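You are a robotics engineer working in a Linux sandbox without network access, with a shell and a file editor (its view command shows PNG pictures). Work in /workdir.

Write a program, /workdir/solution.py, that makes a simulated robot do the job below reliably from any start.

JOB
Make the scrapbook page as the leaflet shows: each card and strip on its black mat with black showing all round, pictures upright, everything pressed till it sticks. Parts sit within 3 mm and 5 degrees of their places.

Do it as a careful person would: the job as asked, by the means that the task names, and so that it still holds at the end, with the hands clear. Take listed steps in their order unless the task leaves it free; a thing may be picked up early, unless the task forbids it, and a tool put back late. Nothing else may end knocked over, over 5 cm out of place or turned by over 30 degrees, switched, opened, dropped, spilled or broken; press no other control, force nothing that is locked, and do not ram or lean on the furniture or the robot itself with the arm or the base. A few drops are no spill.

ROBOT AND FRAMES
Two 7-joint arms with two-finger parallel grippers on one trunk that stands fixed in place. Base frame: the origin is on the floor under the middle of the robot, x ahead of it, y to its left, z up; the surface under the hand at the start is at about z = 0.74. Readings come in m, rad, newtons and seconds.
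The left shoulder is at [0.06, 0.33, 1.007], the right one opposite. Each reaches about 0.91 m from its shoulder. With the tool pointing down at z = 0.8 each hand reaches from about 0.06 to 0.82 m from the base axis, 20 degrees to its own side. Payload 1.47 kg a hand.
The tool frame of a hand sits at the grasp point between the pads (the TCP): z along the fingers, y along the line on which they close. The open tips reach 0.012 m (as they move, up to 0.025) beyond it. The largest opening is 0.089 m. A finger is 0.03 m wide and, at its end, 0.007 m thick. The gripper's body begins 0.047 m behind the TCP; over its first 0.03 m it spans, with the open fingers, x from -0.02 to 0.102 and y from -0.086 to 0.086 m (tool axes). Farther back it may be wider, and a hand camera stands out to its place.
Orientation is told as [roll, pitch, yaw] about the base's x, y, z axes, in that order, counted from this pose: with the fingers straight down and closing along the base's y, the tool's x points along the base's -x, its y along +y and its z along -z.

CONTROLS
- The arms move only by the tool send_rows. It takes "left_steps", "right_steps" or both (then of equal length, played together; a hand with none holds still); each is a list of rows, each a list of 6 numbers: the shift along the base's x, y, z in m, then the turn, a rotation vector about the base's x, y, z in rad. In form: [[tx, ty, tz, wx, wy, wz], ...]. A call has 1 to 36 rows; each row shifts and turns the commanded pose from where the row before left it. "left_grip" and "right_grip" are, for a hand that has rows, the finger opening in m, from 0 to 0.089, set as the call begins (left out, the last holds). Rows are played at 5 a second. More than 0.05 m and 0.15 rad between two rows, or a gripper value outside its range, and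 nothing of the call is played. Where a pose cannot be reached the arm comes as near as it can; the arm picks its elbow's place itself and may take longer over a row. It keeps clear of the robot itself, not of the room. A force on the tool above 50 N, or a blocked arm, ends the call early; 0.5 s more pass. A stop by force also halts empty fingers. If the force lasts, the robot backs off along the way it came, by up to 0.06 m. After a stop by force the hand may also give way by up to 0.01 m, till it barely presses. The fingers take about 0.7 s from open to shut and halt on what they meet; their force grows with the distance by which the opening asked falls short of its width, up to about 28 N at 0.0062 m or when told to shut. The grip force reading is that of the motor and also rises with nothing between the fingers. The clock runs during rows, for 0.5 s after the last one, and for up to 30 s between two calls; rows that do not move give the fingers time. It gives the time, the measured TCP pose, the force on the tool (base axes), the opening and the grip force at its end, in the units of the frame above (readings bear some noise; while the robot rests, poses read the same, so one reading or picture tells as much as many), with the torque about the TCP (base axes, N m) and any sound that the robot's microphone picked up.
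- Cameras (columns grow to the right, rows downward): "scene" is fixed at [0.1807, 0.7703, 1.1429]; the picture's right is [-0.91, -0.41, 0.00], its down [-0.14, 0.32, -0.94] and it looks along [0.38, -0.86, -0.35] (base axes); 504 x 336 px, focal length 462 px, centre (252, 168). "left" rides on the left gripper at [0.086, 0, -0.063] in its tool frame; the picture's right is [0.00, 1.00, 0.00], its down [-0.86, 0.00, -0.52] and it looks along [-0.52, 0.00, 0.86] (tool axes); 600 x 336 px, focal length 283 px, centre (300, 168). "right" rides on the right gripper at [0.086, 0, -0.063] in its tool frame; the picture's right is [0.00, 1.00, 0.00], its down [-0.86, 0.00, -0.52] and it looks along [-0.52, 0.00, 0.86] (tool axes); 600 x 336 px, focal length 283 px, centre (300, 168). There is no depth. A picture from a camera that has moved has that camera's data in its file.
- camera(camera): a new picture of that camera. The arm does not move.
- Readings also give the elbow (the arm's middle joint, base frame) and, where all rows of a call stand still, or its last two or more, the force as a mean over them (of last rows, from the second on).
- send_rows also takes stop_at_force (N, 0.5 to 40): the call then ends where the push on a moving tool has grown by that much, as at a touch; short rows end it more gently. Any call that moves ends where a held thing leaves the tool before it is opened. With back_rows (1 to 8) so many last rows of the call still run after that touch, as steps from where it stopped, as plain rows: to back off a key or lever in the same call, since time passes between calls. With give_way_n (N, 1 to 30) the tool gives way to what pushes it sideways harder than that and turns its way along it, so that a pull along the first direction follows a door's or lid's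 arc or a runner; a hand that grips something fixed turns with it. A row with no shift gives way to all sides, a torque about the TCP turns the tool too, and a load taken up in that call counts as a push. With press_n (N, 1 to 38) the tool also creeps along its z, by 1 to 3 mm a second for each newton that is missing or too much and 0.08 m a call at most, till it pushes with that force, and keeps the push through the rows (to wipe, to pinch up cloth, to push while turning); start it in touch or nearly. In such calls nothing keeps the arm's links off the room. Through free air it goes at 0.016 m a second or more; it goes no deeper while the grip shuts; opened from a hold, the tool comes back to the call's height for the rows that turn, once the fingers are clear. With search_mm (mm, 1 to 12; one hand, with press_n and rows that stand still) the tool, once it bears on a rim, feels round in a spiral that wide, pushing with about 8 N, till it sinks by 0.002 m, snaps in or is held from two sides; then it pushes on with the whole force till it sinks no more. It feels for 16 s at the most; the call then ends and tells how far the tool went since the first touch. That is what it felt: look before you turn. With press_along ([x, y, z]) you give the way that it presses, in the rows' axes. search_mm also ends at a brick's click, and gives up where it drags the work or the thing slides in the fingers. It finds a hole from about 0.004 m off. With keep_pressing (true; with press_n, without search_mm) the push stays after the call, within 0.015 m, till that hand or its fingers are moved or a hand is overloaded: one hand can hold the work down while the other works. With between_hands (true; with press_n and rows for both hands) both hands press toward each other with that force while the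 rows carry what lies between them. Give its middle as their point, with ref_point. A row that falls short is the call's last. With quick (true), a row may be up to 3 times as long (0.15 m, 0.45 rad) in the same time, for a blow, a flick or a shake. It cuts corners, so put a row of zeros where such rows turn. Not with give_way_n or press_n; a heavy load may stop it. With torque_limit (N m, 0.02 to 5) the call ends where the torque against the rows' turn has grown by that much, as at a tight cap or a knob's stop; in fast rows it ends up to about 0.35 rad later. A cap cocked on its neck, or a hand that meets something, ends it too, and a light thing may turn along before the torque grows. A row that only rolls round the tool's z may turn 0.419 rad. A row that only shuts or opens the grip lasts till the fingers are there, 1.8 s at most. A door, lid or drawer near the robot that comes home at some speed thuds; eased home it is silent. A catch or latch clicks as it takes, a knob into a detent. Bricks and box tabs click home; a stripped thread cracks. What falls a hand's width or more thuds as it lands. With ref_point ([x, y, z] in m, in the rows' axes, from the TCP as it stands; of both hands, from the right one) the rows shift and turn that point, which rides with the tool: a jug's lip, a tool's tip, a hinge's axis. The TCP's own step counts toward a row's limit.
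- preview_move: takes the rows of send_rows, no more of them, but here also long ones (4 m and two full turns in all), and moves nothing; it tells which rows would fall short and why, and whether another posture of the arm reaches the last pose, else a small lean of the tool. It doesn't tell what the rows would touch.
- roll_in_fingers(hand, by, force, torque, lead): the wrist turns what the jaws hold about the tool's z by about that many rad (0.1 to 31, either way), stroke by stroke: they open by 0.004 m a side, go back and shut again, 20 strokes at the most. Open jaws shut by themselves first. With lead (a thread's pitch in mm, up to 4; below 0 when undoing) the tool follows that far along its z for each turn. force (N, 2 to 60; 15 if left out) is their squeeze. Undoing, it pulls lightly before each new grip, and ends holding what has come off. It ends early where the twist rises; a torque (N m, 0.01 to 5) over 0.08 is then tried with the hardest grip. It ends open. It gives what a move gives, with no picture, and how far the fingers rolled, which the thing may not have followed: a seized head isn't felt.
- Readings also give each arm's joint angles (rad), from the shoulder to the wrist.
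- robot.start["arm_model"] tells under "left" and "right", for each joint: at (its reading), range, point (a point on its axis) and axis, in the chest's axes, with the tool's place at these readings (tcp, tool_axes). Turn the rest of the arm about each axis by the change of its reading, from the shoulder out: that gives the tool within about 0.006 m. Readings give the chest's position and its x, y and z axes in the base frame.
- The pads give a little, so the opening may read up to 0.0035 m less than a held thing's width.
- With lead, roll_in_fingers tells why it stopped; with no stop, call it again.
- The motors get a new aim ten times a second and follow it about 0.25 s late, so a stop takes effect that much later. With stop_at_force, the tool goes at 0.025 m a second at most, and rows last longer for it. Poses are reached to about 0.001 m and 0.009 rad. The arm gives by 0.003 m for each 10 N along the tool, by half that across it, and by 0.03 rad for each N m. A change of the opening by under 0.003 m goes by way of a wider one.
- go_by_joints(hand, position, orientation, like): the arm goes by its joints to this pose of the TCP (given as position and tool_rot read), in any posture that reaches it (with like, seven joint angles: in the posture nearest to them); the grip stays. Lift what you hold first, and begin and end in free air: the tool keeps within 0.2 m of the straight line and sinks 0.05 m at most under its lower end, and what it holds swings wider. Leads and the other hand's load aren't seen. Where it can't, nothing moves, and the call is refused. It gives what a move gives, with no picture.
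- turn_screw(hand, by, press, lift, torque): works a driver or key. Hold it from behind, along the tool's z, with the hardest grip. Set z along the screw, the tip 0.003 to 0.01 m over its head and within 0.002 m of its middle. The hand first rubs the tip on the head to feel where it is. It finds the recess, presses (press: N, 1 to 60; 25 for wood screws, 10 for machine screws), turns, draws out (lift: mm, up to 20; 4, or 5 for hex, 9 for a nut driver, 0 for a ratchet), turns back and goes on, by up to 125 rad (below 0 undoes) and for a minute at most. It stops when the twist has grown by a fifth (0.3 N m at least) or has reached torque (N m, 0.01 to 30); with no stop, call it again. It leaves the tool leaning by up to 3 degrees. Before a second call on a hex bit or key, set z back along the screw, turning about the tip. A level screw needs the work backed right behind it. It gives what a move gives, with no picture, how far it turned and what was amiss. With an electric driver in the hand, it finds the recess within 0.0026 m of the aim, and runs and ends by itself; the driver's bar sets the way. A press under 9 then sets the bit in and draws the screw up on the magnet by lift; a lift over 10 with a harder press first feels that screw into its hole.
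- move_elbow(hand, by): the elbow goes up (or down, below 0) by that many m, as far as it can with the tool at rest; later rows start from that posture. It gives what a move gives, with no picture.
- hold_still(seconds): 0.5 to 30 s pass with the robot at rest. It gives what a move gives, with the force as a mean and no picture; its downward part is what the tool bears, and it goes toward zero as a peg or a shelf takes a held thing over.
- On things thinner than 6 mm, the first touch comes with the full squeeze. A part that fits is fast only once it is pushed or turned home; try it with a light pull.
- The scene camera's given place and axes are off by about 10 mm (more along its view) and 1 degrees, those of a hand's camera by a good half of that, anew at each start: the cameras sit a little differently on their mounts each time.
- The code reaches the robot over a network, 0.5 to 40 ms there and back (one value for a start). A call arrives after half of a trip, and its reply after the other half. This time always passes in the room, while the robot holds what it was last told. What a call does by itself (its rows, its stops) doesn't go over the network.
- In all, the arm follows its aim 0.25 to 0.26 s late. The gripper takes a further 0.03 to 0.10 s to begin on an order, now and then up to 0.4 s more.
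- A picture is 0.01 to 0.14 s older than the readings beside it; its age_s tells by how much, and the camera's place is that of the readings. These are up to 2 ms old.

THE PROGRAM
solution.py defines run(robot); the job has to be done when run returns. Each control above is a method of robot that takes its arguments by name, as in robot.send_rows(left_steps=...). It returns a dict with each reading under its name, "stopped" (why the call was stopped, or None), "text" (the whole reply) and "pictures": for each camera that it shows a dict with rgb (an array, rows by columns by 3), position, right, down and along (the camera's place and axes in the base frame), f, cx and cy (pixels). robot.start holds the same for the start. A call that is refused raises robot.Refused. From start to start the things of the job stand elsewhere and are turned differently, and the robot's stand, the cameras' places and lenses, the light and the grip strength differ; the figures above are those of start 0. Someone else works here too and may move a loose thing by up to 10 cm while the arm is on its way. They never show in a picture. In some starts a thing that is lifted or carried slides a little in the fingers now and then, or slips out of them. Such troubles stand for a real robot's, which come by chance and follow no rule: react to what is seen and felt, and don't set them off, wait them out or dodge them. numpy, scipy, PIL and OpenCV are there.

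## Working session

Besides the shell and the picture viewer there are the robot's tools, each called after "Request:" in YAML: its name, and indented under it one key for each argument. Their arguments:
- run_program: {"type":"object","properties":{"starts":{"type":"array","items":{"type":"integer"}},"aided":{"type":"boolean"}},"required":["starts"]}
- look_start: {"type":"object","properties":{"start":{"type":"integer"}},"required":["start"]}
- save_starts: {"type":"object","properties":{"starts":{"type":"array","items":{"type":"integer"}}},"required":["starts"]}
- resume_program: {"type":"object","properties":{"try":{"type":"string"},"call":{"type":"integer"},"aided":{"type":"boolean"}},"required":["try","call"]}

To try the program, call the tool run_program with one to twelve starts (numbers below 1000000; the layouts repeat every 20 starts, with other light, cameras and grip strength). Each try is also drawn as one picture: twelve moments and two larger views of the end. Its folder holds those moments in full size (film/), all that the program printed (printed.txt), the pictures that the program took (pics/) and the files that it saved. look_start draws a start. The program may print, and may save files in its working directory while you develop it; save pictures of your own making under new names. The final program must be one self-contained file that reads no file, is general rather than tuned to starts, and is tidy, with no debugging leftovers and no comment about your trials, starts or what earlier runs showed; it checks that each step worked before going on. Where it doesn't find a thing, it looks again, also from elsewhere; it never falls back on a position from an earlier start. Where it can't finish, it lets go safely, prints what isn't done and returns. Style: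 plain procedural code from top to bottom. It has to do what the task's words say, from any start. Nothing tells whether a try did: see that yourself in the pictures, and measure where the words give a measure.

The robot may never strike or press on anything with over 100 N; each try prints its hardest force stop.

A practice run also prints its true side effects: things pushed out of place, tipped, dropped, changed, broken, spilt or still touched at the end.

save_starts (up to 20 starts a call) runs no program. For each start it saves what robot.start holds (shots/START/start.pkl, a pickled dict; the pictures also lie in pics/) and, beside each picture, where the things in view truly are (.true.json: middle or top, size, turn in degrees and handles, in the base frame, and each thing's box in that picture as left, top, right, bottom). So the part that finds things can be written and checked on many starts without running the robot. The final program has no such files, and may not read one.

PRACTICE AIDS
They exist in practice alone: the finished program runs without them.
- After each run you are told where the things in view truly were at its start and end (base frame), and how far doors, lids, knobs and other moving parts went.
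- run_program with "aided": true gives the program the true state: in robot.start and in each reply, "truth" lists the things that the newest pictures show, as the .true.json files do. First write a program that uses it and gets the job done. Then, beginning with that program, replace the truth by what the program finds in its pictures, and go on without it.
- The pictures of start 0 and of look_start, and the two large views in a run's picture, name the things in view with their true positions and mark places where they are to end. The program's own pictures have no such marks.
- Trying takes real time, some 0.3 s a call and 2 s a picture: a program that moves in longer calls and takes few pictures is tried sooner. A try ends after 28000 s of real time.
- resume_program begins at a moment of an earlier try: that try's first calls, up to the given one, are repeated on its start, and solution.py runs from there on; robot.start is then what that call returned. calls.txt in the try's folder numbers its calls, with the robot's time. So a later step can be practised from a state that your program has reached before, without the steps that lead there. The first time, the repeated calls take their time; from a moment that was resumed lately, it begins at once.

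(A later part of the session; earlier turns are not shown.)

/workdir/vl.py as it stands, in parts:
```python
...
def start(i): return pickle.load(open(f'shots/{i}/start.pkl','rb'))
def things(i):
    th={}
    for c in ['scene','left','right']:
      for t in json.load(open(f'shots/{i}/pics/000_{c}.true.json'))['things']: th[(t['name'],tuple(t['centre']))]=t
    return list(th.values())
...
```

```bash
cd /workdir; ls; cat lib0.py; cat vl.py; cat sh.sh
```

```text
an0.py
an1.py
an2.py
an3.py
an4.py
cal.pkl
dots.pkl
lib0.py
page.npy
pics
runs
sh.sh
shots
solution.py
start0
v
vl.py
import numpy as np, pickle
from scipy.spatial.transform import Rotation as Rot
S={'cmd':{}}
LOG=[]
def init(robot):
    S['r']=robot.start; S['robot']=robot; S['truth']={}
    for h in ('left','right'): sync(h)
    note(robot.start)
def note(r):
    S['r']=r
def meas(h):
    r=S['r']; return np.array(r[h+'_position']),Rot.from_euler('xyz',r[h+'_tool_rot'])
def sync(h): S['cmd'][h]=meas(h)
def ext(w): return 0.0254-0.055+np.sqrt(0.055**2-(w/2-0.009)**2)
def show(tag,h):
    r=S['r']
    print(tag,h,r['t'],r[h+'_position'],r[h+'_tool_rot'],'F',r[h+'_ft_force'],'T',r[h+'_wrist_torque'],'w',r[h+'_width'],r[h+'_finger_force'],[l for l in r['text'].split('\n') if not l.startswith(('left_','right_','chest','t:')) and 'joints allow' not in l])
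def rows(h,rs,grip=None,quiet=False,**kw):
    a={h+'_steps':[[float(v) for v in q] for q in rs]}
    if grip is not None: a[h+'_grip']=grip
    r=S['robot'].send_rows(**a,**kw); note(r)
    p,R=S['cmd'][h]
    for q in rs: p=p+q[:3]; R=Rot.from_rotvec(q[3:])*R
    S['cmd'][h]=(p,R)
    if r['stopped'] or 'press_n' in kw: sync(h)
    if not quiet: show('rows',h)
    return r
def go(h,p,e,grip=None,step=0.04,pad=0,quiet=False,**kw):
    cur,R0=S['cmd'][h]
    R=e if isinstance(e,Rot) else Rot.from_euler('xyz',e)
    d=np.array(p)-cur; w=(R*R0.inv()).as_rotvec()
    n=int(max(np.linalg.norm(d)/step,np.linalg.norm(w)/0.14))+1
    return rows(h,[np.r_[d,w]/n]*n+[np.zeros(6)]*pad,grip,quiet,**kw)
def fine(h,p,e,n=3,quiet=True):
    R=Rot.from_euler('xyz',e)
    for i in range(n):
        q,Q=meas(h); d=np.array(p)-q; w=(R*Q.inv()).as_rotvec()
        if not quiet: print('   err',np.round(d*1000,1),np.round(w*1000,1))
        if np.abs(d).max()<0.0003 and np.abs(w).max()<0.002: break
        rows(h,[np.r_[d,w],np.zeros(6)],quiet=True)
def pic(h,tag=''):
    note(S['robot'].hold_still(seconds=0.5))
    r=S['robot'].camera(camera=h)
    LOG.append((tag,h,r,S['r'])); pickle.dump(LOG,open('log.pkl','wb'))
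    return r
def thing(r,name):
    return [t for t in r['truth'] if name in t['name']]
from scipy.optimize import least_squares
H=np.pi/2
SG={'left':1,'right':-1}
def fk(h,q):
    m=S['robot'].start['arm_model'][h]
    p=np.array(m['tcp']); A=np.array(m['tool_axes']).T
    for i in range(6,-1,-1):
        R=Rot.from_rotvec(np.array(m['axis'][i])*(q[i]-m['at'][i])).as_matrix(); o=np.array(m['point'][i])
        p=o+R@(p-o); A=R@A
    return p+S['robot'].start['chest position'],A
D0=np.diag([-1.,1,-1])
def ik(h,p,e):
    A=Rot.from_euler('xyz',e).as_matrix()@D0
    b=-SG[h]*np.arctan2(p[1]-0.33*SG[h],p[0]-0.06)
    q7=(SG[h]*e[2]+b)%(2*np.pi)-np.pi
    def full(x): return np.array([x[0],x[1],0,x[2],x[3],x[4],x[5]])
    def f(x):
        a,B=fk(h,full(x)); return np.r_[a-p,0.2*Rot.from_matrix(B@A.T).as_rotvec()]
    s=least_squares(f,[b,0.3,1.8,0,1.0,q7]); return full(s.x),np.abs(s.fun).max()
def jgo(h,p,e,quiet=False):
    q,err=ik(h,np.array(p),e); t0=S['r']['t']
    r=S['robot'].go_by_joints(hand=h,position=[float(v) for v in p],orientation=[float(v) for v in e],like=[float(v) for v in q]); note(r)
    S['cmd'][h]=(np.array(p,float),Rot.from_euler('xyz',e))
    if not quiet: show('jgo',h); print('     want',q.round(3),round(err,4),'got',r[h+'_joint angles'],'dt %.1f'%(r['t']-t0))
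Z=np.zeros(6)
def dz(d): return np.array([0,0,d,0,0,0.])
def hold(h,s=0.5):
    note(S['robot'].hold_still(seconds=s)); show('hold',h)
def tr(h,name,near):
    r=S['robot'].camera(camera=h); LOG.append(('tr',h,r,S['r'])); pickle.dump(LOG,open('log.pkl','wb'))
    t=min(thing(r,name),key=lambda t:np.hypot(t['centre'][0]-near[0],t['centre'][1]-near[1])); print('   TRUTH',{k:v for k,v in t.items() if k!='size'}); return t
import sys
def tofile(): sys.stdout=open('out.txt','w',buffering=1)
def press(h,xy,ztop,F,n=10):
    e=S['cmd'][h][1]
    go(h,[*xy,ztop+0.0247+0.012],e,quiet=True); go(h,[*xy,ztop+0.0247+0.003],e,quiet=True)
    rows(h,[dz(-0.001)]*8,stop_at_force=2,quiet=True); rows(h,[Z]*n,press_n=F)
    rows(h,[dz(0.01)]*3+[Z],quiet=True); sync(h)
def both(h,name,near):
    t=tr(h,name,near); P=thing(LOG[-1][2],'album')[0]; print('     page',P['centre'],P['yaw'],P['foot_top_z']); return t
def press2(h,xy,ztop,F,n=5):
    e=S['cmd'][h][1]
    go(h,[*xy,ztop+0.0247+0.012],e,quiet=True); go(h,[*xy,ztop+0.0247+0.003],e,quiet=True)
    rows(h,[dz(-0.001)]*8,stop_at_force=1.5,quiet=True)
    rad=np.r_[np.array(xy)-[0.06,0.33*SG[h]],0]; rad/=np.linalg.norm(rad)
    d=np.r_[-rad*0.00017*F,0,0,0]+dz(-0.00052*F)
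    rows(h,[d/3]*3+[Z]*n)
    rows(h,[-d/2]*2+[dz(0.01)]*2+[Z],quiet=True)
def setz(h,xy,z):
    e=S['cmd'][h][1]
    go(h,[*xy,z+0.001],e,step=0.01,pad=1,quiet=True)
    for i in range(4):
        err=z-meas(h)[0][2]
        if abs(err)<0.0003: break
        rows(h,[dz(err*0.8),Z],quiet=True)
import pickle,numpy as np,cv2,json
def rect(p,x0,x1,y0,y1,z,res):
    xs=x1-res*np.arange(round((x1-x0)/res)); ys=y1-res*np.arange(round((y1-y0)/res))
    X,Y=np.meshgrid(xs,ys,indexing='ij')
    P=np.stack([X,Y,np.full_like(X,z)],-1)-p['position']
    a=np.maximum(P@p['along'],1e-3); u=p['cx']+p['f']*(P@p['right'])/a; v=p['cy']+p['f']*(P@p['down'])/a
    return cv2.remap(p['rgb'],(u-.5).astype('f4'),(v-.5).astype('f4'),cv2.INTER_CUBIC)
def start(i): return pickle.load(open(f'shots/{i}/start.pkl','rb'))
def things(i):
    th={}
    for c in ['scene','left','right']:
      for t in json.load(open(f'shots/{i}/pics/000_{c}.true.json'))['things']: th[(t['name'],tuple(t['centre']))]=t
    return list(th.values())
def page(i): return np.array([t for t in things(i) if 'album' in t['name']][0]['centre'][:2])
sed -e "s/'name': //; s/'box.*//; s/stopped in row \([0-9]*\) ([a-z]* hand): the force on the tool changed by as much as was asked[^\"]*/TOUCH\1/; s/ T \[[^]]*\]//; s/'foot_top_z'/z/; s/ \[\]$//; s/rows right/r/; s/rows left/l/; s/'centre': //" "$1" | cut -c1-${2:-260}
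```

```bash
cd /workdir; cat an3.py; cat solution.py | tail -80; ls runs runs/009* shots/0 shots/0/pics; ls v
```

```text
from vl import *
import sys
from scipy.spatial.transform import Rotation as Rot
from scipy.optimize import least_squares
np.set_printoptions(precision=4,suppress=True,linewidth=170)
src=open('an2.py').read()
exec(src[src.index('def cam('):src.index('I,J=')])
def feat(im):
    g=np.log(im.astype('f4')+20); return cv2.GaussianBlur(g,(0,0),1.2)-cv2.GaussianBlur(g,(0,0),10)
def tiles(p,c,pg,F,W):
    im=warp(p,c,pg); f=feat(im); out=[]; T=40
    for r in range(85,600,40):
        for cc in range(85,600,40):
            if im[r-T:r+T,cc-T:cc+T].max(2).min()<28 or BAD[r-T:r+T,cc-T:cc+T].any(): continue
            m=cv2.matchTemplate(f[r-T-W:r+T+W+1,cc-T-W:cc+T+W+1],F[r-T:r+T+1,cc-T:cc+T+1],cv2.TM_CCOEFF_NORMED)
            a,b=np.unravel_index(m.argmax(),m.shape)
            if min(a,b)==0 or max(a,b)==2*W or m[a,b]<.6: continue
            da=.5*(m[a-1,b]-m[a+1,b])/(m[a-1,b]-2*m[a,b]+m[a+1,b]); db=.5*(m[a,b-1]-m[a,b+1])/(m[a,b-1]-2*m[a,b]+m[a,b+1])
            out.append((*G[r,cc],*proj(p,c,world(pg,G[r,cc]-res*np.array([a-W+da,b-W+db])))))
    return np.array(out).reshape(-1,4)
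def shift(p,c,pg,F):
    im=warp(p,c,pg); m=cv2.matchTemplate(feat(im)*(im.min(2,keepdims=True)>25),F[40:-40,40:-40],cv2.TM_CCORR); a,b=np.unravel_index(m.argmax(),m.shape)
    return np.array([-(a-40)*res,-(b-40)*res,0,0])
REF=warp(start(0)['pictures']['right'],np.zeros(10),np.array([.58,-.06,.748,0]))
BAD=cv2.dilate((REF.max(2)<28).astype('u1'),np.ones((15,15)))>0
def hom(h,uv): return (uv+uv@h[:4].reshape(2,2))/(1+uv@h[4:6])[:,None]
for rnd in range(2):
  F=feat(REF); out={}; acc=[]
  for run,st in (('005_start15',15),('005_start4',4),('005_start9',9)):
    L=pickle.load(open(f'runs/{run}/log.pkl','rb')); P=page(st)
    for hand in ('right','left'):
      ps=[r['pictures'][h] for t,h,r,s in L if t=='cal' and h==hand]
      c=np.zeros(10); pg=np.array([*P,.748,0]); h=np.zeros(6)
      for it,n in enumerate((1,2,3,6,6)):
        D=[tiles(p,c,pg+(shift(p,c,pg,F) if it<3 else 0),F,14 if it<4 else 4) for p in ps[:n]]
        def f(x):
            c,pg,h=x[:10],x[10:14],x[14:]
            return np.concatenate([(proj(p,c,world(pg,hom(h,d[:,:2])))-d[:,2:]).ravel() for p,d in zip(ps,D)]+[c[8:]*10,c[:3]*50,c[3:6]*25,c[6:8]*100,(pg-[*P,.748,0])*20,h[:4]*50,h[4:]*10,[(h[1]-h[2])*1e4]])
        sol=least_squares(f,np.r_[c,pg,h],loss='soft_l1',f_scale=.3,x_scale='jac'); c,pg,h=sol.x[:10],sol.x[10:14],sol.x[14:]
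      print(run,hand,'c',c[:8],'pg',(pg-[*P,.748,0])*1000,'h',h,'med %.3f'%np.median(abs(sol.fun)))
      if rnd: print('    per view',[ (len(d),)+tuple(np.median(proj(p,c,world(pg,hom(h,d[:,:2])))-d[:,2:],0).round(2).tolist()) for p,d in zip(ps,D)])
      out[run,hand]=(c,pg,h,ps,D,P)
  off=np.mean([o[1]-[*o[5],0,0] for o in out.values()],0)*[1,1,0,1]; print('off',off)
  for c,pg,h,ps,D,P in out.values():
    for p in ps[:3]+ps[4:5]:
        w=warp(p,c,pg-off).astype('f4'); w[cv2.dilate((w.max(2)<35).astype('u1'),np.ones((9,9)))>0]=np.nan; w/=np.nanmedian(w[100:-100,100:-100],(0,1)); acc.append(w)
  REF=np.nan_to_num(np.nanmedian(acc,0))*[80,115,115]; BAD[:]=False
np.save('page.npy',REF); pickle.dump(out,open('cal.pkl','wb'))
cv2.imwrite('v/a.png',cv2.resize(REF[...,::-1].clip(0,255).astype('u1'),None,fx=2,fy=2,interpolation=cv2.INTER_CUBIC))
def fk(h,q):
    m=S['robot'].start['arm_model'][h]
    p=np.array(m['tcp']); A=np.array(m['tool_axes']).T
    for i in range(6,-1,-1):
        R=Rot.from_rotvec(np.array(m['axis'][i])*(q[i]-m['at'][i])).as_matrix(); o=np.array(m['point'][i])
        p=o+R@(p-o); A=R@A
    return p+S['robot'].start['chest position'],A
D0=np.diag([-1.,1,-1])
def ik(h,p,e):
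    A=Rot.from_euler('xyz',e).as_matrix()@D0
    b=-SG[h]*np.arctan2(p[1]-0.33*SG[h],p[0]-0.06)
    q7=(SG[h]*e[2]+b)%(2*np.pi)-np.pi
    def full(x): return np.array([x[0],x[1],0,x[2],x[3],x[4],x[5]])
    def f(x):
        a,B=fk(h,full(x)); return np.r_[a-p,0.2*Rot.from_matrix(B@A.T).as_rotvec()]
    s=least_squares(f,[b,0.3,1.8,0,1.0,q7]); return full(s.x),np.abs(s.fun).max()
def jgo(h,p,e,quiet=False):
    q,err=ik(h,np.array(p),e); t0=S['r']['t']
    r=S['robot'].go_by_joints(hand=h,position=[float(v) for v in p],orientation=[float(v) for v in e],like=[float(v) for v in q]); note(r)
    S['cmd'][h]=(np.array(p,float),Rot.from_euler('xyz',e))
    if not quiet: show('jgo',h); print('     want',q.round(3),round(err,4),'got',r[h+'_joint angles'],'dt %.1f'%(r['t']-t0))
Z=np.zeros(6)
def dz(d): return np.array([0,0,d,0,0,0.])
def hold(h,s=0.5):
    note(S['robot'].hold_still(seconds=s)); show('hold',h)
def tr(h,name,near):
    r=S['robot'].camera(camera=h); LOG.append(('tr',h,r,S['r'])); pickle.dump(LOG,open('log.pkl','wb'))
    t=min(thing(r,name),key=lambda t:np.hypot(t['centre'][0]-near[0],t['centre'][1]-near[1])); print('   TRUTH',{k:v for k,v in t.items() if k!='size'}); return t
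import sys
def tofile(): sys.stdout=open('out.txt','w',buffering=1)
def press(h,xy,ztop,F,n=10):
    e=S['cmd'][h][1]
    go(h,[*xy,ztop+0.0247+0.012],e,quiet=True); go(h,[*xy,ztop+0.0247+0.003],e,quiet=True)
    rows(h,[dz(-0.001)]*8,stop_at_force=2,quiet=True); rows(h,[Z]*n,press_n=F)
    rows(h,[dz(0.01)]*3+[Z],quiet=True); sync(h)
def both(h,name,near):
    t=tr(h,name,near); P=thing(LOG[-1][2],'album')[0]; print('     page',P['centre'],P['yaw'],P['foot_top_z']); return t
def press2(h,xy,ztop,F,n=5):
    e=S['cmd'][h][1]
    go(h,[*xy,ztop+0.0247+0.012],e,quiet=True); go(h,[*xy,ztop+0.0247+0.003],e,quiet=True)
    rows(h,[dz(-0.001)]*8,stop_at_force=1.5,quiet=True)
    rad=np.r_[np.array(xy)-[0.06,0.33*SG[h]],0]; rad/=np.linalg.norm(rad)
    d=np.r_[-rad*0.00017*F,0,0,0]+dz(-0.00052*F)
    rows(h,[d/3]*3+[Z]*n)
    rows(h,[-d/2]*2+[dz(0.01)]*2+[Z],quiet=True)
def setz(h,xy,z):
    e=S['cmd'][h][1]
    go(h,[*xy,z+0.001],e,step=0.01,pad=1,quiet=True)
    for i in range(4):
        err=z-meas(h)[0][2]
        if abs(err)<0.0003: break
        rows(h,[dz(err*0.8),Z],quiet=True)
def run(robot):
    tofile(); init(robot)
    px,py=thing(robot.start,'album')[0]['centre'][:2]
    jgo('left',[0.4,py+0.45,1.03],[0,0,H],True)
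    h='right'; e=[0,0,-H]; W=0.058
    src=[px+0.115,py-0.332]; dst=[px+0.01,py+0.094]
    jgo(h,[*src,0.85],e,True)
    def move(src,z):
        rows(h,[Z]*3,grip=W+0.008,quiet=True); go(h,[*src,0.795],e,quiet=True)
        setz(h,src,z+0.0008+ext(W))
        rows(h,[Z]*4,grip=W-0.008,quiet=True); rows(h,[dz(0.002)]*3+[dz(0.01)],quiet=True); both(h,'mat',src)
        go(h,[*dst,0.795],e,quiet=True)
        go(h,[*dst,0.7735],e,step=0.02,pad=1,quiet=True); fine(h,[*dst,0.7735],e,2)
        rows(h,[dz(-0.001)]*8,stop_at_force=1.5,quiet=True); rows(h,[Z]*3,grip=W+0.008,quiet=True); go(h,[*dst,0.80],e,quiet=True)
    move(src,0.754)
    for F,n in ((0,0),(3,5),(6,5),(10,5),(16,10),(28,10)):
        print('=====',F,n)
        t=both(h,'mat',dst); c=np.array(t['centre'][:2])
        if F:
            rows(h,[Z]*4,grip=0.0,quiet=True); press2(h,c,0.752,F,n); t=both(h,'mat',dst); c=np.array(t['centre'][:2])
        rows(h,[Z]*4,grip=0.064,quiet=True)
        go(h,[*c,0.79],e,quiet=True); setz(h,c,0.7486+ext(0.064)); show('at',h)
        rows(h,[np.array([0.001,0,0,0,0,0])]*12,stop_at_force=4); hold(h)
        t=both(h,'mat',dst)
        go(h,[*t['centre'][:2],0.7486+ext(0.064)],e,quiet=True); go(h,[*t['centre'][:2],0.79],e,quiet=True)
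        t=thing(robot.camera(camera=h),'mat'); t=min(t,key=lambda t:abs(t['centre'][1]-dst[1]))
        move(t['centre'][:2],0.748)
    go(h,[*dst,0.85],e)
runs:
002_start18
003_start18
004_start13
005_start15
005_start4
005_start9
006_start12
007_start12
008_start12
009_start12

runs/009_start12:
calls.txt
film
film.png
log.pkl
out.txt
pics
printed.txt
solution.py

shots/0:
pics
start.pkl

shots/0/pics:
000_left.json
000_left.png
000_left.true.json
000_right.json
000_right.png
000_right.true.json
000_scene.json
000_scene.png
000_scene.true.json
a.png
all_left0.png
all_left1.png
all_right0.png
all_right1.png
all_scene0.png
all_scene1.png
b.png
left.png
right.png
scene.png
```

```bash
cd /workdir; cat an2.py | head -60; cat runs/009_start12/printed.txt | cut -c1-400 | head -40; python3 -c "
from vl import *
for t in things(12): print(t)
s=start(12); print(s.keys()); print(s['text']); print({k:v for k,v in s['pictures']['left'].items() if k!='rgb'})
print(s['arm_model'])
"
```

```text
from vl import *
import sys
from scipy.spatial.transform import Rotation as Rot
from scipy.optimize import least_squares
from scipy import ndimage as ndi
np.set_printoptions(precision=4,suppress=True,linewidth=150)
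def cam(p,c):
    R=np.stack([p['right'],p['down'],p['along']],1); U,_,V=np.linalg.svd(R); R=U@V
    return p['position']+R@c[:3], R@Rot.from_rotvec(c[3:6]).as_matrix()
def proj(p,c,X):
    o,R=cam(p,c); q=(X-o)@R; xy=q[...,:2]/np.maximum(q[...,2:],1e-3)
    return xy*(p['f']*(1+c[6]))*(1+c[7]*(xy**2).sum(-1,keepdims=True))+[p['cx']-.5+c[8],p['cy']-.5+c[9]]
def world(pg,uv):
    cs,sn=np.cos(pg[3]),np.sin(pg[3])
    return np.stack([pg[0]+cs*uv[...,0]-sn*uv[...,1],pg[1]+sn*uv[...,0]+cs*uv[...,1],pg[2]+0*uv[...,0]],-1)
res=.0005; ax=.17-res*np.arange(681); G=np.stack(np.meshgrid(ax,ax,indexing='ij'),-1)
def warp(p,c,pg):
    q=proj(p,c,world(pg,G)).astype('f4')
    return cv2.remap(p['rgb'],q[...,0],q[...,1],cv2.INTER_CUBIC)
I,J=np.meshgrid(np.arange(-17,18),np.arange(-12,13),indexing='ij'); I,J=I.ravel(),J.ravel()
def lat(l,i,j): return np.stack([i*l[0]+l[2],(j+.5*(i%2))*l[1]+l[3]+l[4]*i],-1)
def dots(p,c,pg,l):
    im=warp(p,c,pg).astype('f4'); g=np.log(im[...,1]+5)
    s=cv2.GaussianBlur(g,(0,0),3)-cv2.GaussianBlur(g,(0,0),7)
    out=[]
    for i,j,uv in zip(I,J,lat(l,I,J)):
        if abs(uv).max()>.146: continue
        r,cc=np.round((.17-uv)/res).astype(int); W=7
        w=s[r-W:r+W+1,cc-W:cc+W+1]; a,b=np.unravel_index(w.argmax(),w.shape)
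        if min(a,b)==0 or max(a,b)==2*W or w[a,b]<.04 or im[r-12:r+13,cc-12:cc+13,1].min()<25: continue
        da=.5*(w[a-1,b]-w[a+1,b])/(w[a-1,b]-2*w[a,b]+w[a+1,b]); db=.5*(w[a,b-1]-w[a,b+1])/(w[a,b-1]-2*w[a,b]+w[a,b+1])
        m=.17-res*np.array([r+a-W+da,cc+b-W+db]); out.append((i,j,*proj(p,c,world(pg,m))))
    return np.array(out)
REF=None
def shift(p,c,pg):
    f=lambda im:(lambda g:g-cv2.GaussianBlur(g,(0,0),12))(np.log(im.astype('f4')+20))*(im.min(2,keepdims=True)>30)
    m=cv2.matchTemplate(f(warp(p,c,pg)),f(REF)[40:-40,40:-40],cv2.TM_CCORR); a,b=np.unravel_index(m.argmax(),m.shape)
    return np.array([-(a-40)*res,-(b-40)*res,0,0])
REF=warp(start(0)['pictures']['right'],np.zeros(10),np.array([.58,-.06,.748,0]))
out={}
for run,st in (('005_start15',15),('005_start4',4),('005_start9',9)):
  L=pickle.load(open(f'runs/{run}/log.pkl','rb')); P=page(st)
  for hand in ('right','left'):
    ps=[r['pictures'][h] for t,h,r,s in L if t=='cal' and h==hand]
    c=np.zeros(10); pg=np.array([*P,.748,0]); l=np.array([.008714,.0128,-.0007,.002,0])
    for it in range(4):
        D=[dots(p,c,pg+(shift(p,c,pg) if it==0 else 0),l) for p in (ps[:2] if it==0 else ps)]
        def un(x): return x[:10],np.array([*P,x[10],x[11]]),x[12:17]
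        def f(x):
            c,pg,l=un(x); return np.concatenate([(proj(p,c,world(pg,lat(l,d[:,0],d[:,1])))-d[:,2:]).ravel() for p,d in zip(ps,D)]+[c[8:]*(10),c[:3]*100,c[3:6]*50,c[6:8]*100,(l[:2]-[.008714,.0128])*1e4])
        sol=least_squares(f,np.r_[c,pg[2:],l],loss='soft_l1',f_scale=.3,x_scale='jac'); c,pg,l=un(sol.x)
    print(run,hand,'c',c[:8],'z',pg[2:],'lat',l*1000,'med',np.median(abs(sol.fun)))
    print('    per view',[ (len(d),)+tuple(np.median(proj(p,c,world(pg,lat(l,d[:,0],d[:,1])))-d[:,2:],0).round(2).tolist()) for p,d in zip(ps,D)])
    out[run,hand]=(c,pg,l,ps,D)
pickle.dump(out,open('cal.pkl','wb'))
acc=[]
for c,pg,l,ps,D in out.values():
    for p in ps[:3]+ps[4:5]:
        w=warp(p,c,pg).astype('f4'); w[cv2.dilate((w.max(2)<35).astype('u1'),np.ones((9,9)))>0]=np.nan; w/=np.nanmedian(w[100:-100,100:-100],(0,1)); acc.append(w)
m=np.nan_to_num(np.nanmedian(acc,0))*[80,115,115]; np.save('page.npy',m)
{'name': 'thin black strip', 'centre': [0.52, 0.185, 0.756], 'size': [0.211, 0.03, 0.004], 'yaw': 0.0, 'tilt': 0, 'foot_top_z': [0.754, 0.758], 'box': [585, 176, 600, 199]}
{'name': 'orange pattern strip', 'centre': [0.52, 0.13, 0.756], 'size': [0.204, 0.023, 0.004], 'yaw': 0.0, 'tilt': 0, 'foot_top_z': [0.754, 0.758], 'box': [549, 108, 600, 197]}
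{'name': 'small black mat', 'centre': [0.595, -0.392, 0.756], 'size': [0.083, 0.058, 0.004], 'yaw': -90.0, 'tilt': 0, 'foot_top_z': [0.754, 0.758], 'box': [137, 161, 210, 199]}
{'name': 'small beach print', 'centre': [0.595, -0.278, 0.756], 'size': [0.076, 0.051, 0.004], 'yaw': -90.0, 'tilt': 0, 'foot_top_z': [0.754, 0.758], 'box': [229, 163, 290, 197]}
{'name': 'small black mat', 'centre': [0.485, -0.392, 0.756], 'size': [0.083, 0.058, 0.004], 'yaw': -90.0, 'tilt': 0, 'foot_top_z': [0.754, 0.758], 'box': [104, 73, 194, 125]}
{'name': 'motto card', 'centre': [0.485, -0.278, 0.756], 'size': [0.076, 0.051, 0.004], 'yaw': -90.0, 'tilt': 0, 'foot_top_z': [0.754, 0.758], 'box': [215, 76, 287, 122]}
{'name': 'small black mat', 'centre': [0.375, -0.392, 0.756], 'size': [0.083, 0.058, 0.004], 'yaw': -90.0, 'tilt': 0, 'foot_top_z': [0.754, 0.758], 'box': [78, 0, 171, 19]}
{'name': 'small hills print', 'centre': [0.375, -0.278, 0.756], 'size': [0.076, 0.051, 0.004], 'yaw': -90.0, 'tilt': 0, 'foot_top_z': [0.754, 0.758], 'box': [203, 0, 284, 15]}
{'name': 'broad black strip', 'centre': [0.52, 0.314, 0.756], 'size': [0.211, 0.042, 0.004], 'yaw': 0.0, 'tilt': 0, 'foot_top_z': [0.754, 0.758]}
{'name': 'grey marbled band', 'centre': [0.52, 0.246, 0.756], 'size': [0.204, 0.035, 0.004], 'yaw': 0.0, 'tilt': 0, 'foot_top_z': [0.754, 0.758]}
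{'name': 'gold chipboard star', 'centre': [0.362, 0.145, 0.757], 'size': [0.038, 0.036, 0.005], 'yaw': -90.0, 'tilt': 0, 'foot_top_z': [0.754, 0.759]}
{'name': 'brown chipboard compass', 'centre': [0.36, 0.215, 0.756], 'size': [0.036, 0.036, 0.004], 'yaw': -90.0, 'tilt': 0, 'foot_top_z': [0.754, 0.758]}
{'name': 'red chipboard aeroplane', 'centre': [0.36, 0.285, 0.757], 'size': [0.042, 0.039, 0.005], 'yaw': -90.0, 'tilt': 0, 'foot_top_z': [0.754, 0.759]}
{'name': 'polka-dot album page', 'centre': [0.48, -0.06, 0.747], 'size': [0.305, 0.305, 0.002], 'yaw': -90.0, 'tilt': 0, 'foot_top_z': [0.746, 0.748], 'box': [309, 0, 600, 199]}
{'name': 'pink project board', 'centre': [0.48, -0.06, 0.747], 'size': [0.8, 0.33, 0.014], 'yaw': -90.0, 'tilt': 0, 'foot_top_z': [0.74, 0.754], 'box': [59, 0, 600, 205]}
{'name': 'scrapbook page leaflet', 'centre': [0.81, -0.024, 0.873], 'size': [0.42, 0.193, 0.265], 'yaw': -92.0, 'tilt': 0, 'foot_top_z': [0.74, 1.005], 'box': [294, 233, 598, 336]}
dict_keys(['stopped', 'text', 't', 'left_position', 'left_tool_rot', 'left_ft_force', 'left_wrist_torque', 'left_width', 'left_finger_force', 'left_joint angles', 'left_elbow', 'right_position', 'right_tool_rot', 'right_ft_force', 'right_wrist_torque', 'right_width', 'right_finger_force', 'right_joint angles', 'right_elbow', 'chest position', 'chest axes', 'pictures', 'arm_model'])
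t: 0.0
left_position: [0.422, 0.1902, 1.0462]
left_tool_rot: [0.0, 0.0, 0.002]
left_ft_force: [0.2, 0.5, 0.2]
left_wrist_torque: [-0.03, 0.03, -0.02]
left_width: 0.089
left_finger_force: 0.1
left_joint angles: [0.677, -0.321, -0.265, 2.126, -0.086, 1.326, -2.695]
left_elbow: [0.0359, 0.3716, 1.303]
right_position: [0.4735, -0.2201, 0.9946]
right_tool_rot: [0.0, 0.0, 0.0]
right_ft_force: [-0.2, 0.5, -0.2]
right_wrist_torque: [0.01, 0.0, 0.0]
right_width: 0.0886
right_finger_force: 0.0
right_joint angles: [1.822, -0.78, -1.211, 2.079, -0.728, 1.44, -2.29]
right_elbow: [0.1535, -0.5043, 1.2276]
chest position: [-0.0001, -0.0001, 1.0072]
chest axes: [[1.0, 0.0004, 0.0], [-0.0004, 1.0, 0.0], [0.0, 0.0, 1.0]]
{'position': array([0.3365, 0.1892, 1.1088]), 'right': array([2.e-04, 1.e+00, 5.e-04]), 'down': array([ 8.56e-01, -5.00e-04,  5.17e-01]), 'along': array([ 5.17e-01,  3.00e-04, -8.56e-01]), 'f': 283.0, 'cx': 300.0, 'cy': 168.0, 'age_s': 0.047}
{'left': {'at': [0.67789, -0.32079, -0.26477, 2.12651, -0.08517, 1.32628, -2.69426], 'range': [[-3.05433, 3.05433], [-2.02458, 2.05949], [-3.05433, 3.05433], [-0.05236, 3.15905], [-3.05433, 3.05433], [-1.65806, 3.10669], [-3.05433, 3.05433]], 'point': [[0.06, 0.33, 0.0], [0.06, 0.33, 0.0], [-0.012, 0.3879, 0.278], [0.0341, 0.3685, 0.294], [0.3535, 0.2228, 0.286], [0.3535, 0.2228, 0.286], [0.422, 0.1899, 0.189]], 'axis': [[0.0, 0.0, -1.0], [0.6272, 0.7789, 0.0], [0.2456, -0.1978, -0.949], [0.4119, 0.9075, -0.0825], [-0.875, 0.4192, 0.2421], [0.4321, 0.9018, 0.0], [0.0, 0.0, 1.0]], 'slides': [False, False, False, False, False, False, False], 'tcp': [0.422, 0.1899, 0.0392], 'tool_axes': [[-1.0, -0.0005, 0.0], [-0.0005, 1.0, 0.0], [0.0, 0.0, -1.0]]}, 'right': {'at': [1.82212, -0.78051, -1.21196, 2.07834, -0.72693, 1.44042, -2.28917], 'range':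 [[-3.05433, 3.05433], [-2.02458, 2.05949], [-3.05433, 3.05433], [-0.05236, 3.15905], [-3.05433, 3.05433], [-1.65806, 3.10669], [-3.05433, 3.05433]], 'point': [[0.06, -0.33, 0.0], [0.06, -0.33, 0.0], [0.1113, -0.5297, 0.2082], [0.1556, -0.5048, 0.2212], [0.423, -0.2776, 0.2343], [0.423, -0.2776, 0.2343], [0.4732, -0.2203, 0.1373]], 'axis': [[0.0, 0.0, 1.0], [-0.9686, -0.2487, 0.0], [0.175, -0.6816, 0.7105], [-0.5057, 0.557, 0.6589], [0.6532, 0.746, -0.1293], [-0.7524, 0.6587, -0.0003], [0.0006, 0.0003, -1.0]], 'slides': [False, False, False, False, False, False, False], 'tcp': [0.4732, -0.2203, -0.0125], 'tool_axes': [[-1.0, 0.0008, -0.0006], [0.0008, 1.0, 0.0003], [0.0006, 0.0003, -1.0]]}}
```

View /workdir/runs/009_start12/film.png

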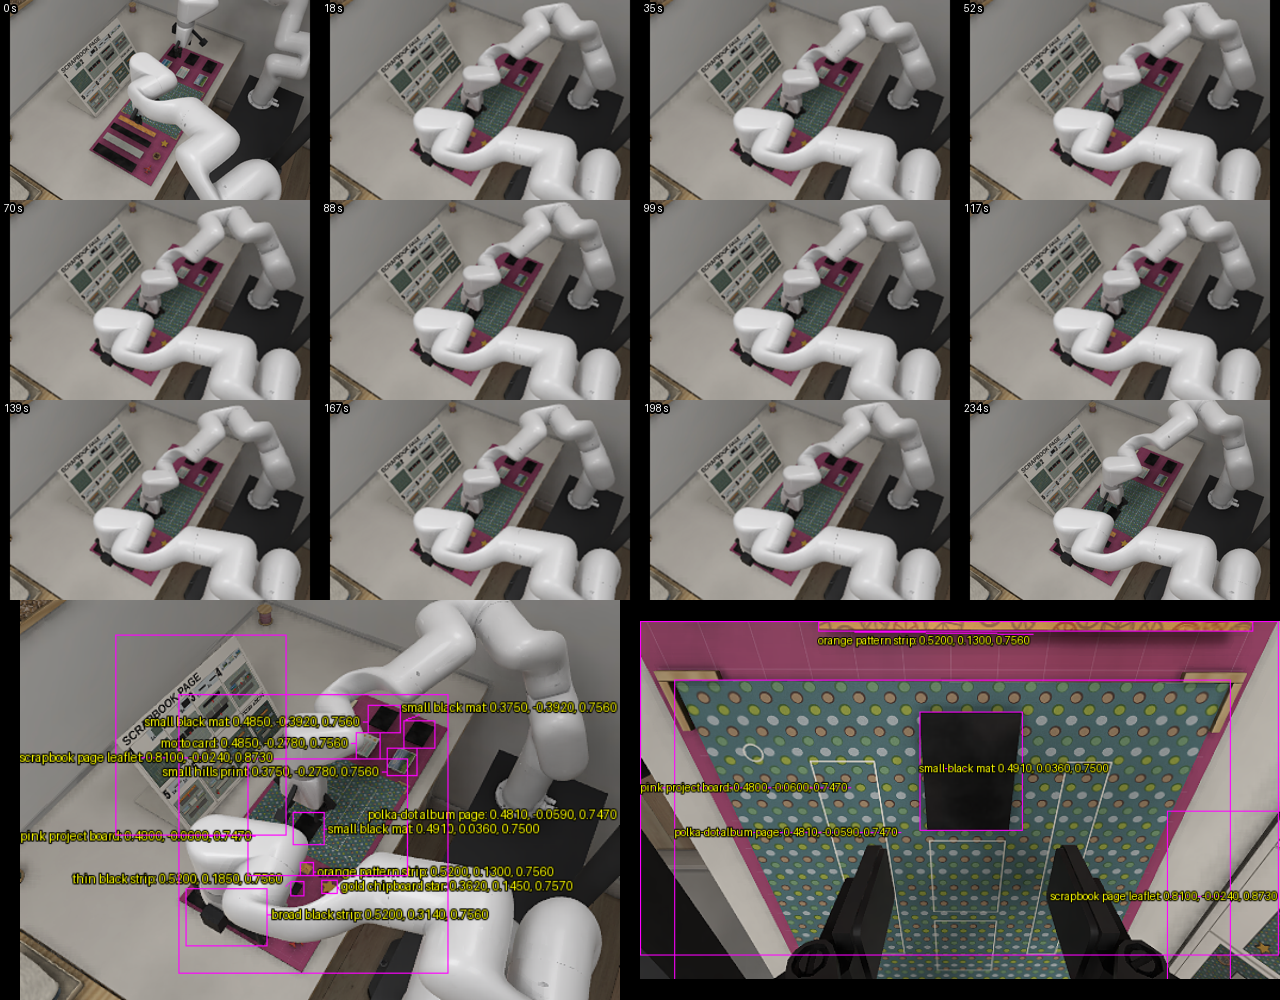

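```bash
cd /workdir; python3 -c "
from vl import *
for r in ['004_start13','005_start15','006_start12']:
  L=pickle.load(open(f'runs/{r}/log.pkl','rb'))
  for i,(t,h,rr,s) in enumerate(L): print(r,i,t,h,np.round(s[h+'_position'],3),np.round(s[h+'_tool_rot'],2),s[h+'_width'])
"; ls runs/004_start13/pics
```

```text
000_left.json
000_left.png
000_right.json
000_right.png
000_scene.json
000_scene.png
006_right.json
006_right.png
009_right.json
009_right.png
013_right.json
013_right.png
018_right.json
018_right.png
093_left.json
093_left.png
096_left.json
096_left.png
100_left.json
100_left.png
104_left.json
104_left.png
107_left.json
107_left.pngTraceback (most recent call last):
  File "<string>", line 5, in <module>
    for i,(t,h,rr,s) in enumerate(L): print(r,i,t,h,np.round(s[h+'_position'],3),np.round(s[h+'_tool_rot'],2),s[h+'_width'])
          ^^^^^^^^^^
ValueError: not enough values to unpack (expected 4, got 3)
```

```bash
cd /workdir; python3 -c "
from vl import *
import glob
fs=sorted(glob.glob('runs/004_start13/pics/0[01]*_right.png')+glob.glob('runs/004_start13/pics/*_left.png'))
fs=[f for f in fs if '/000_' not in f]
print(fs)
ims=[cv2.imread(f) for f in fs]
while len(ims)%3: ims.append(ims[0]*0)
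cv2.imwrite('v/a.png',np.vstack([np.hstack(ims[i:i+3]) for i in range(0,len(ims),3)]))
"
```

```text
['runs/004_start13/pics/006_right.png', 'runs/004_start13/pics/009_right.png', 'runs/004_start13/pics/013_right.png', 'runs/004_start13/pics/018_right.png', 'runs/004_start13/pics/093_left.png', 'runs/004_start13/pics/096_left.png', 'runs/004_start13/pics/100_left.png', 'runs/004_start13/pics/104_left.png', 'runs/004_start13/pics/107_left.png']
```

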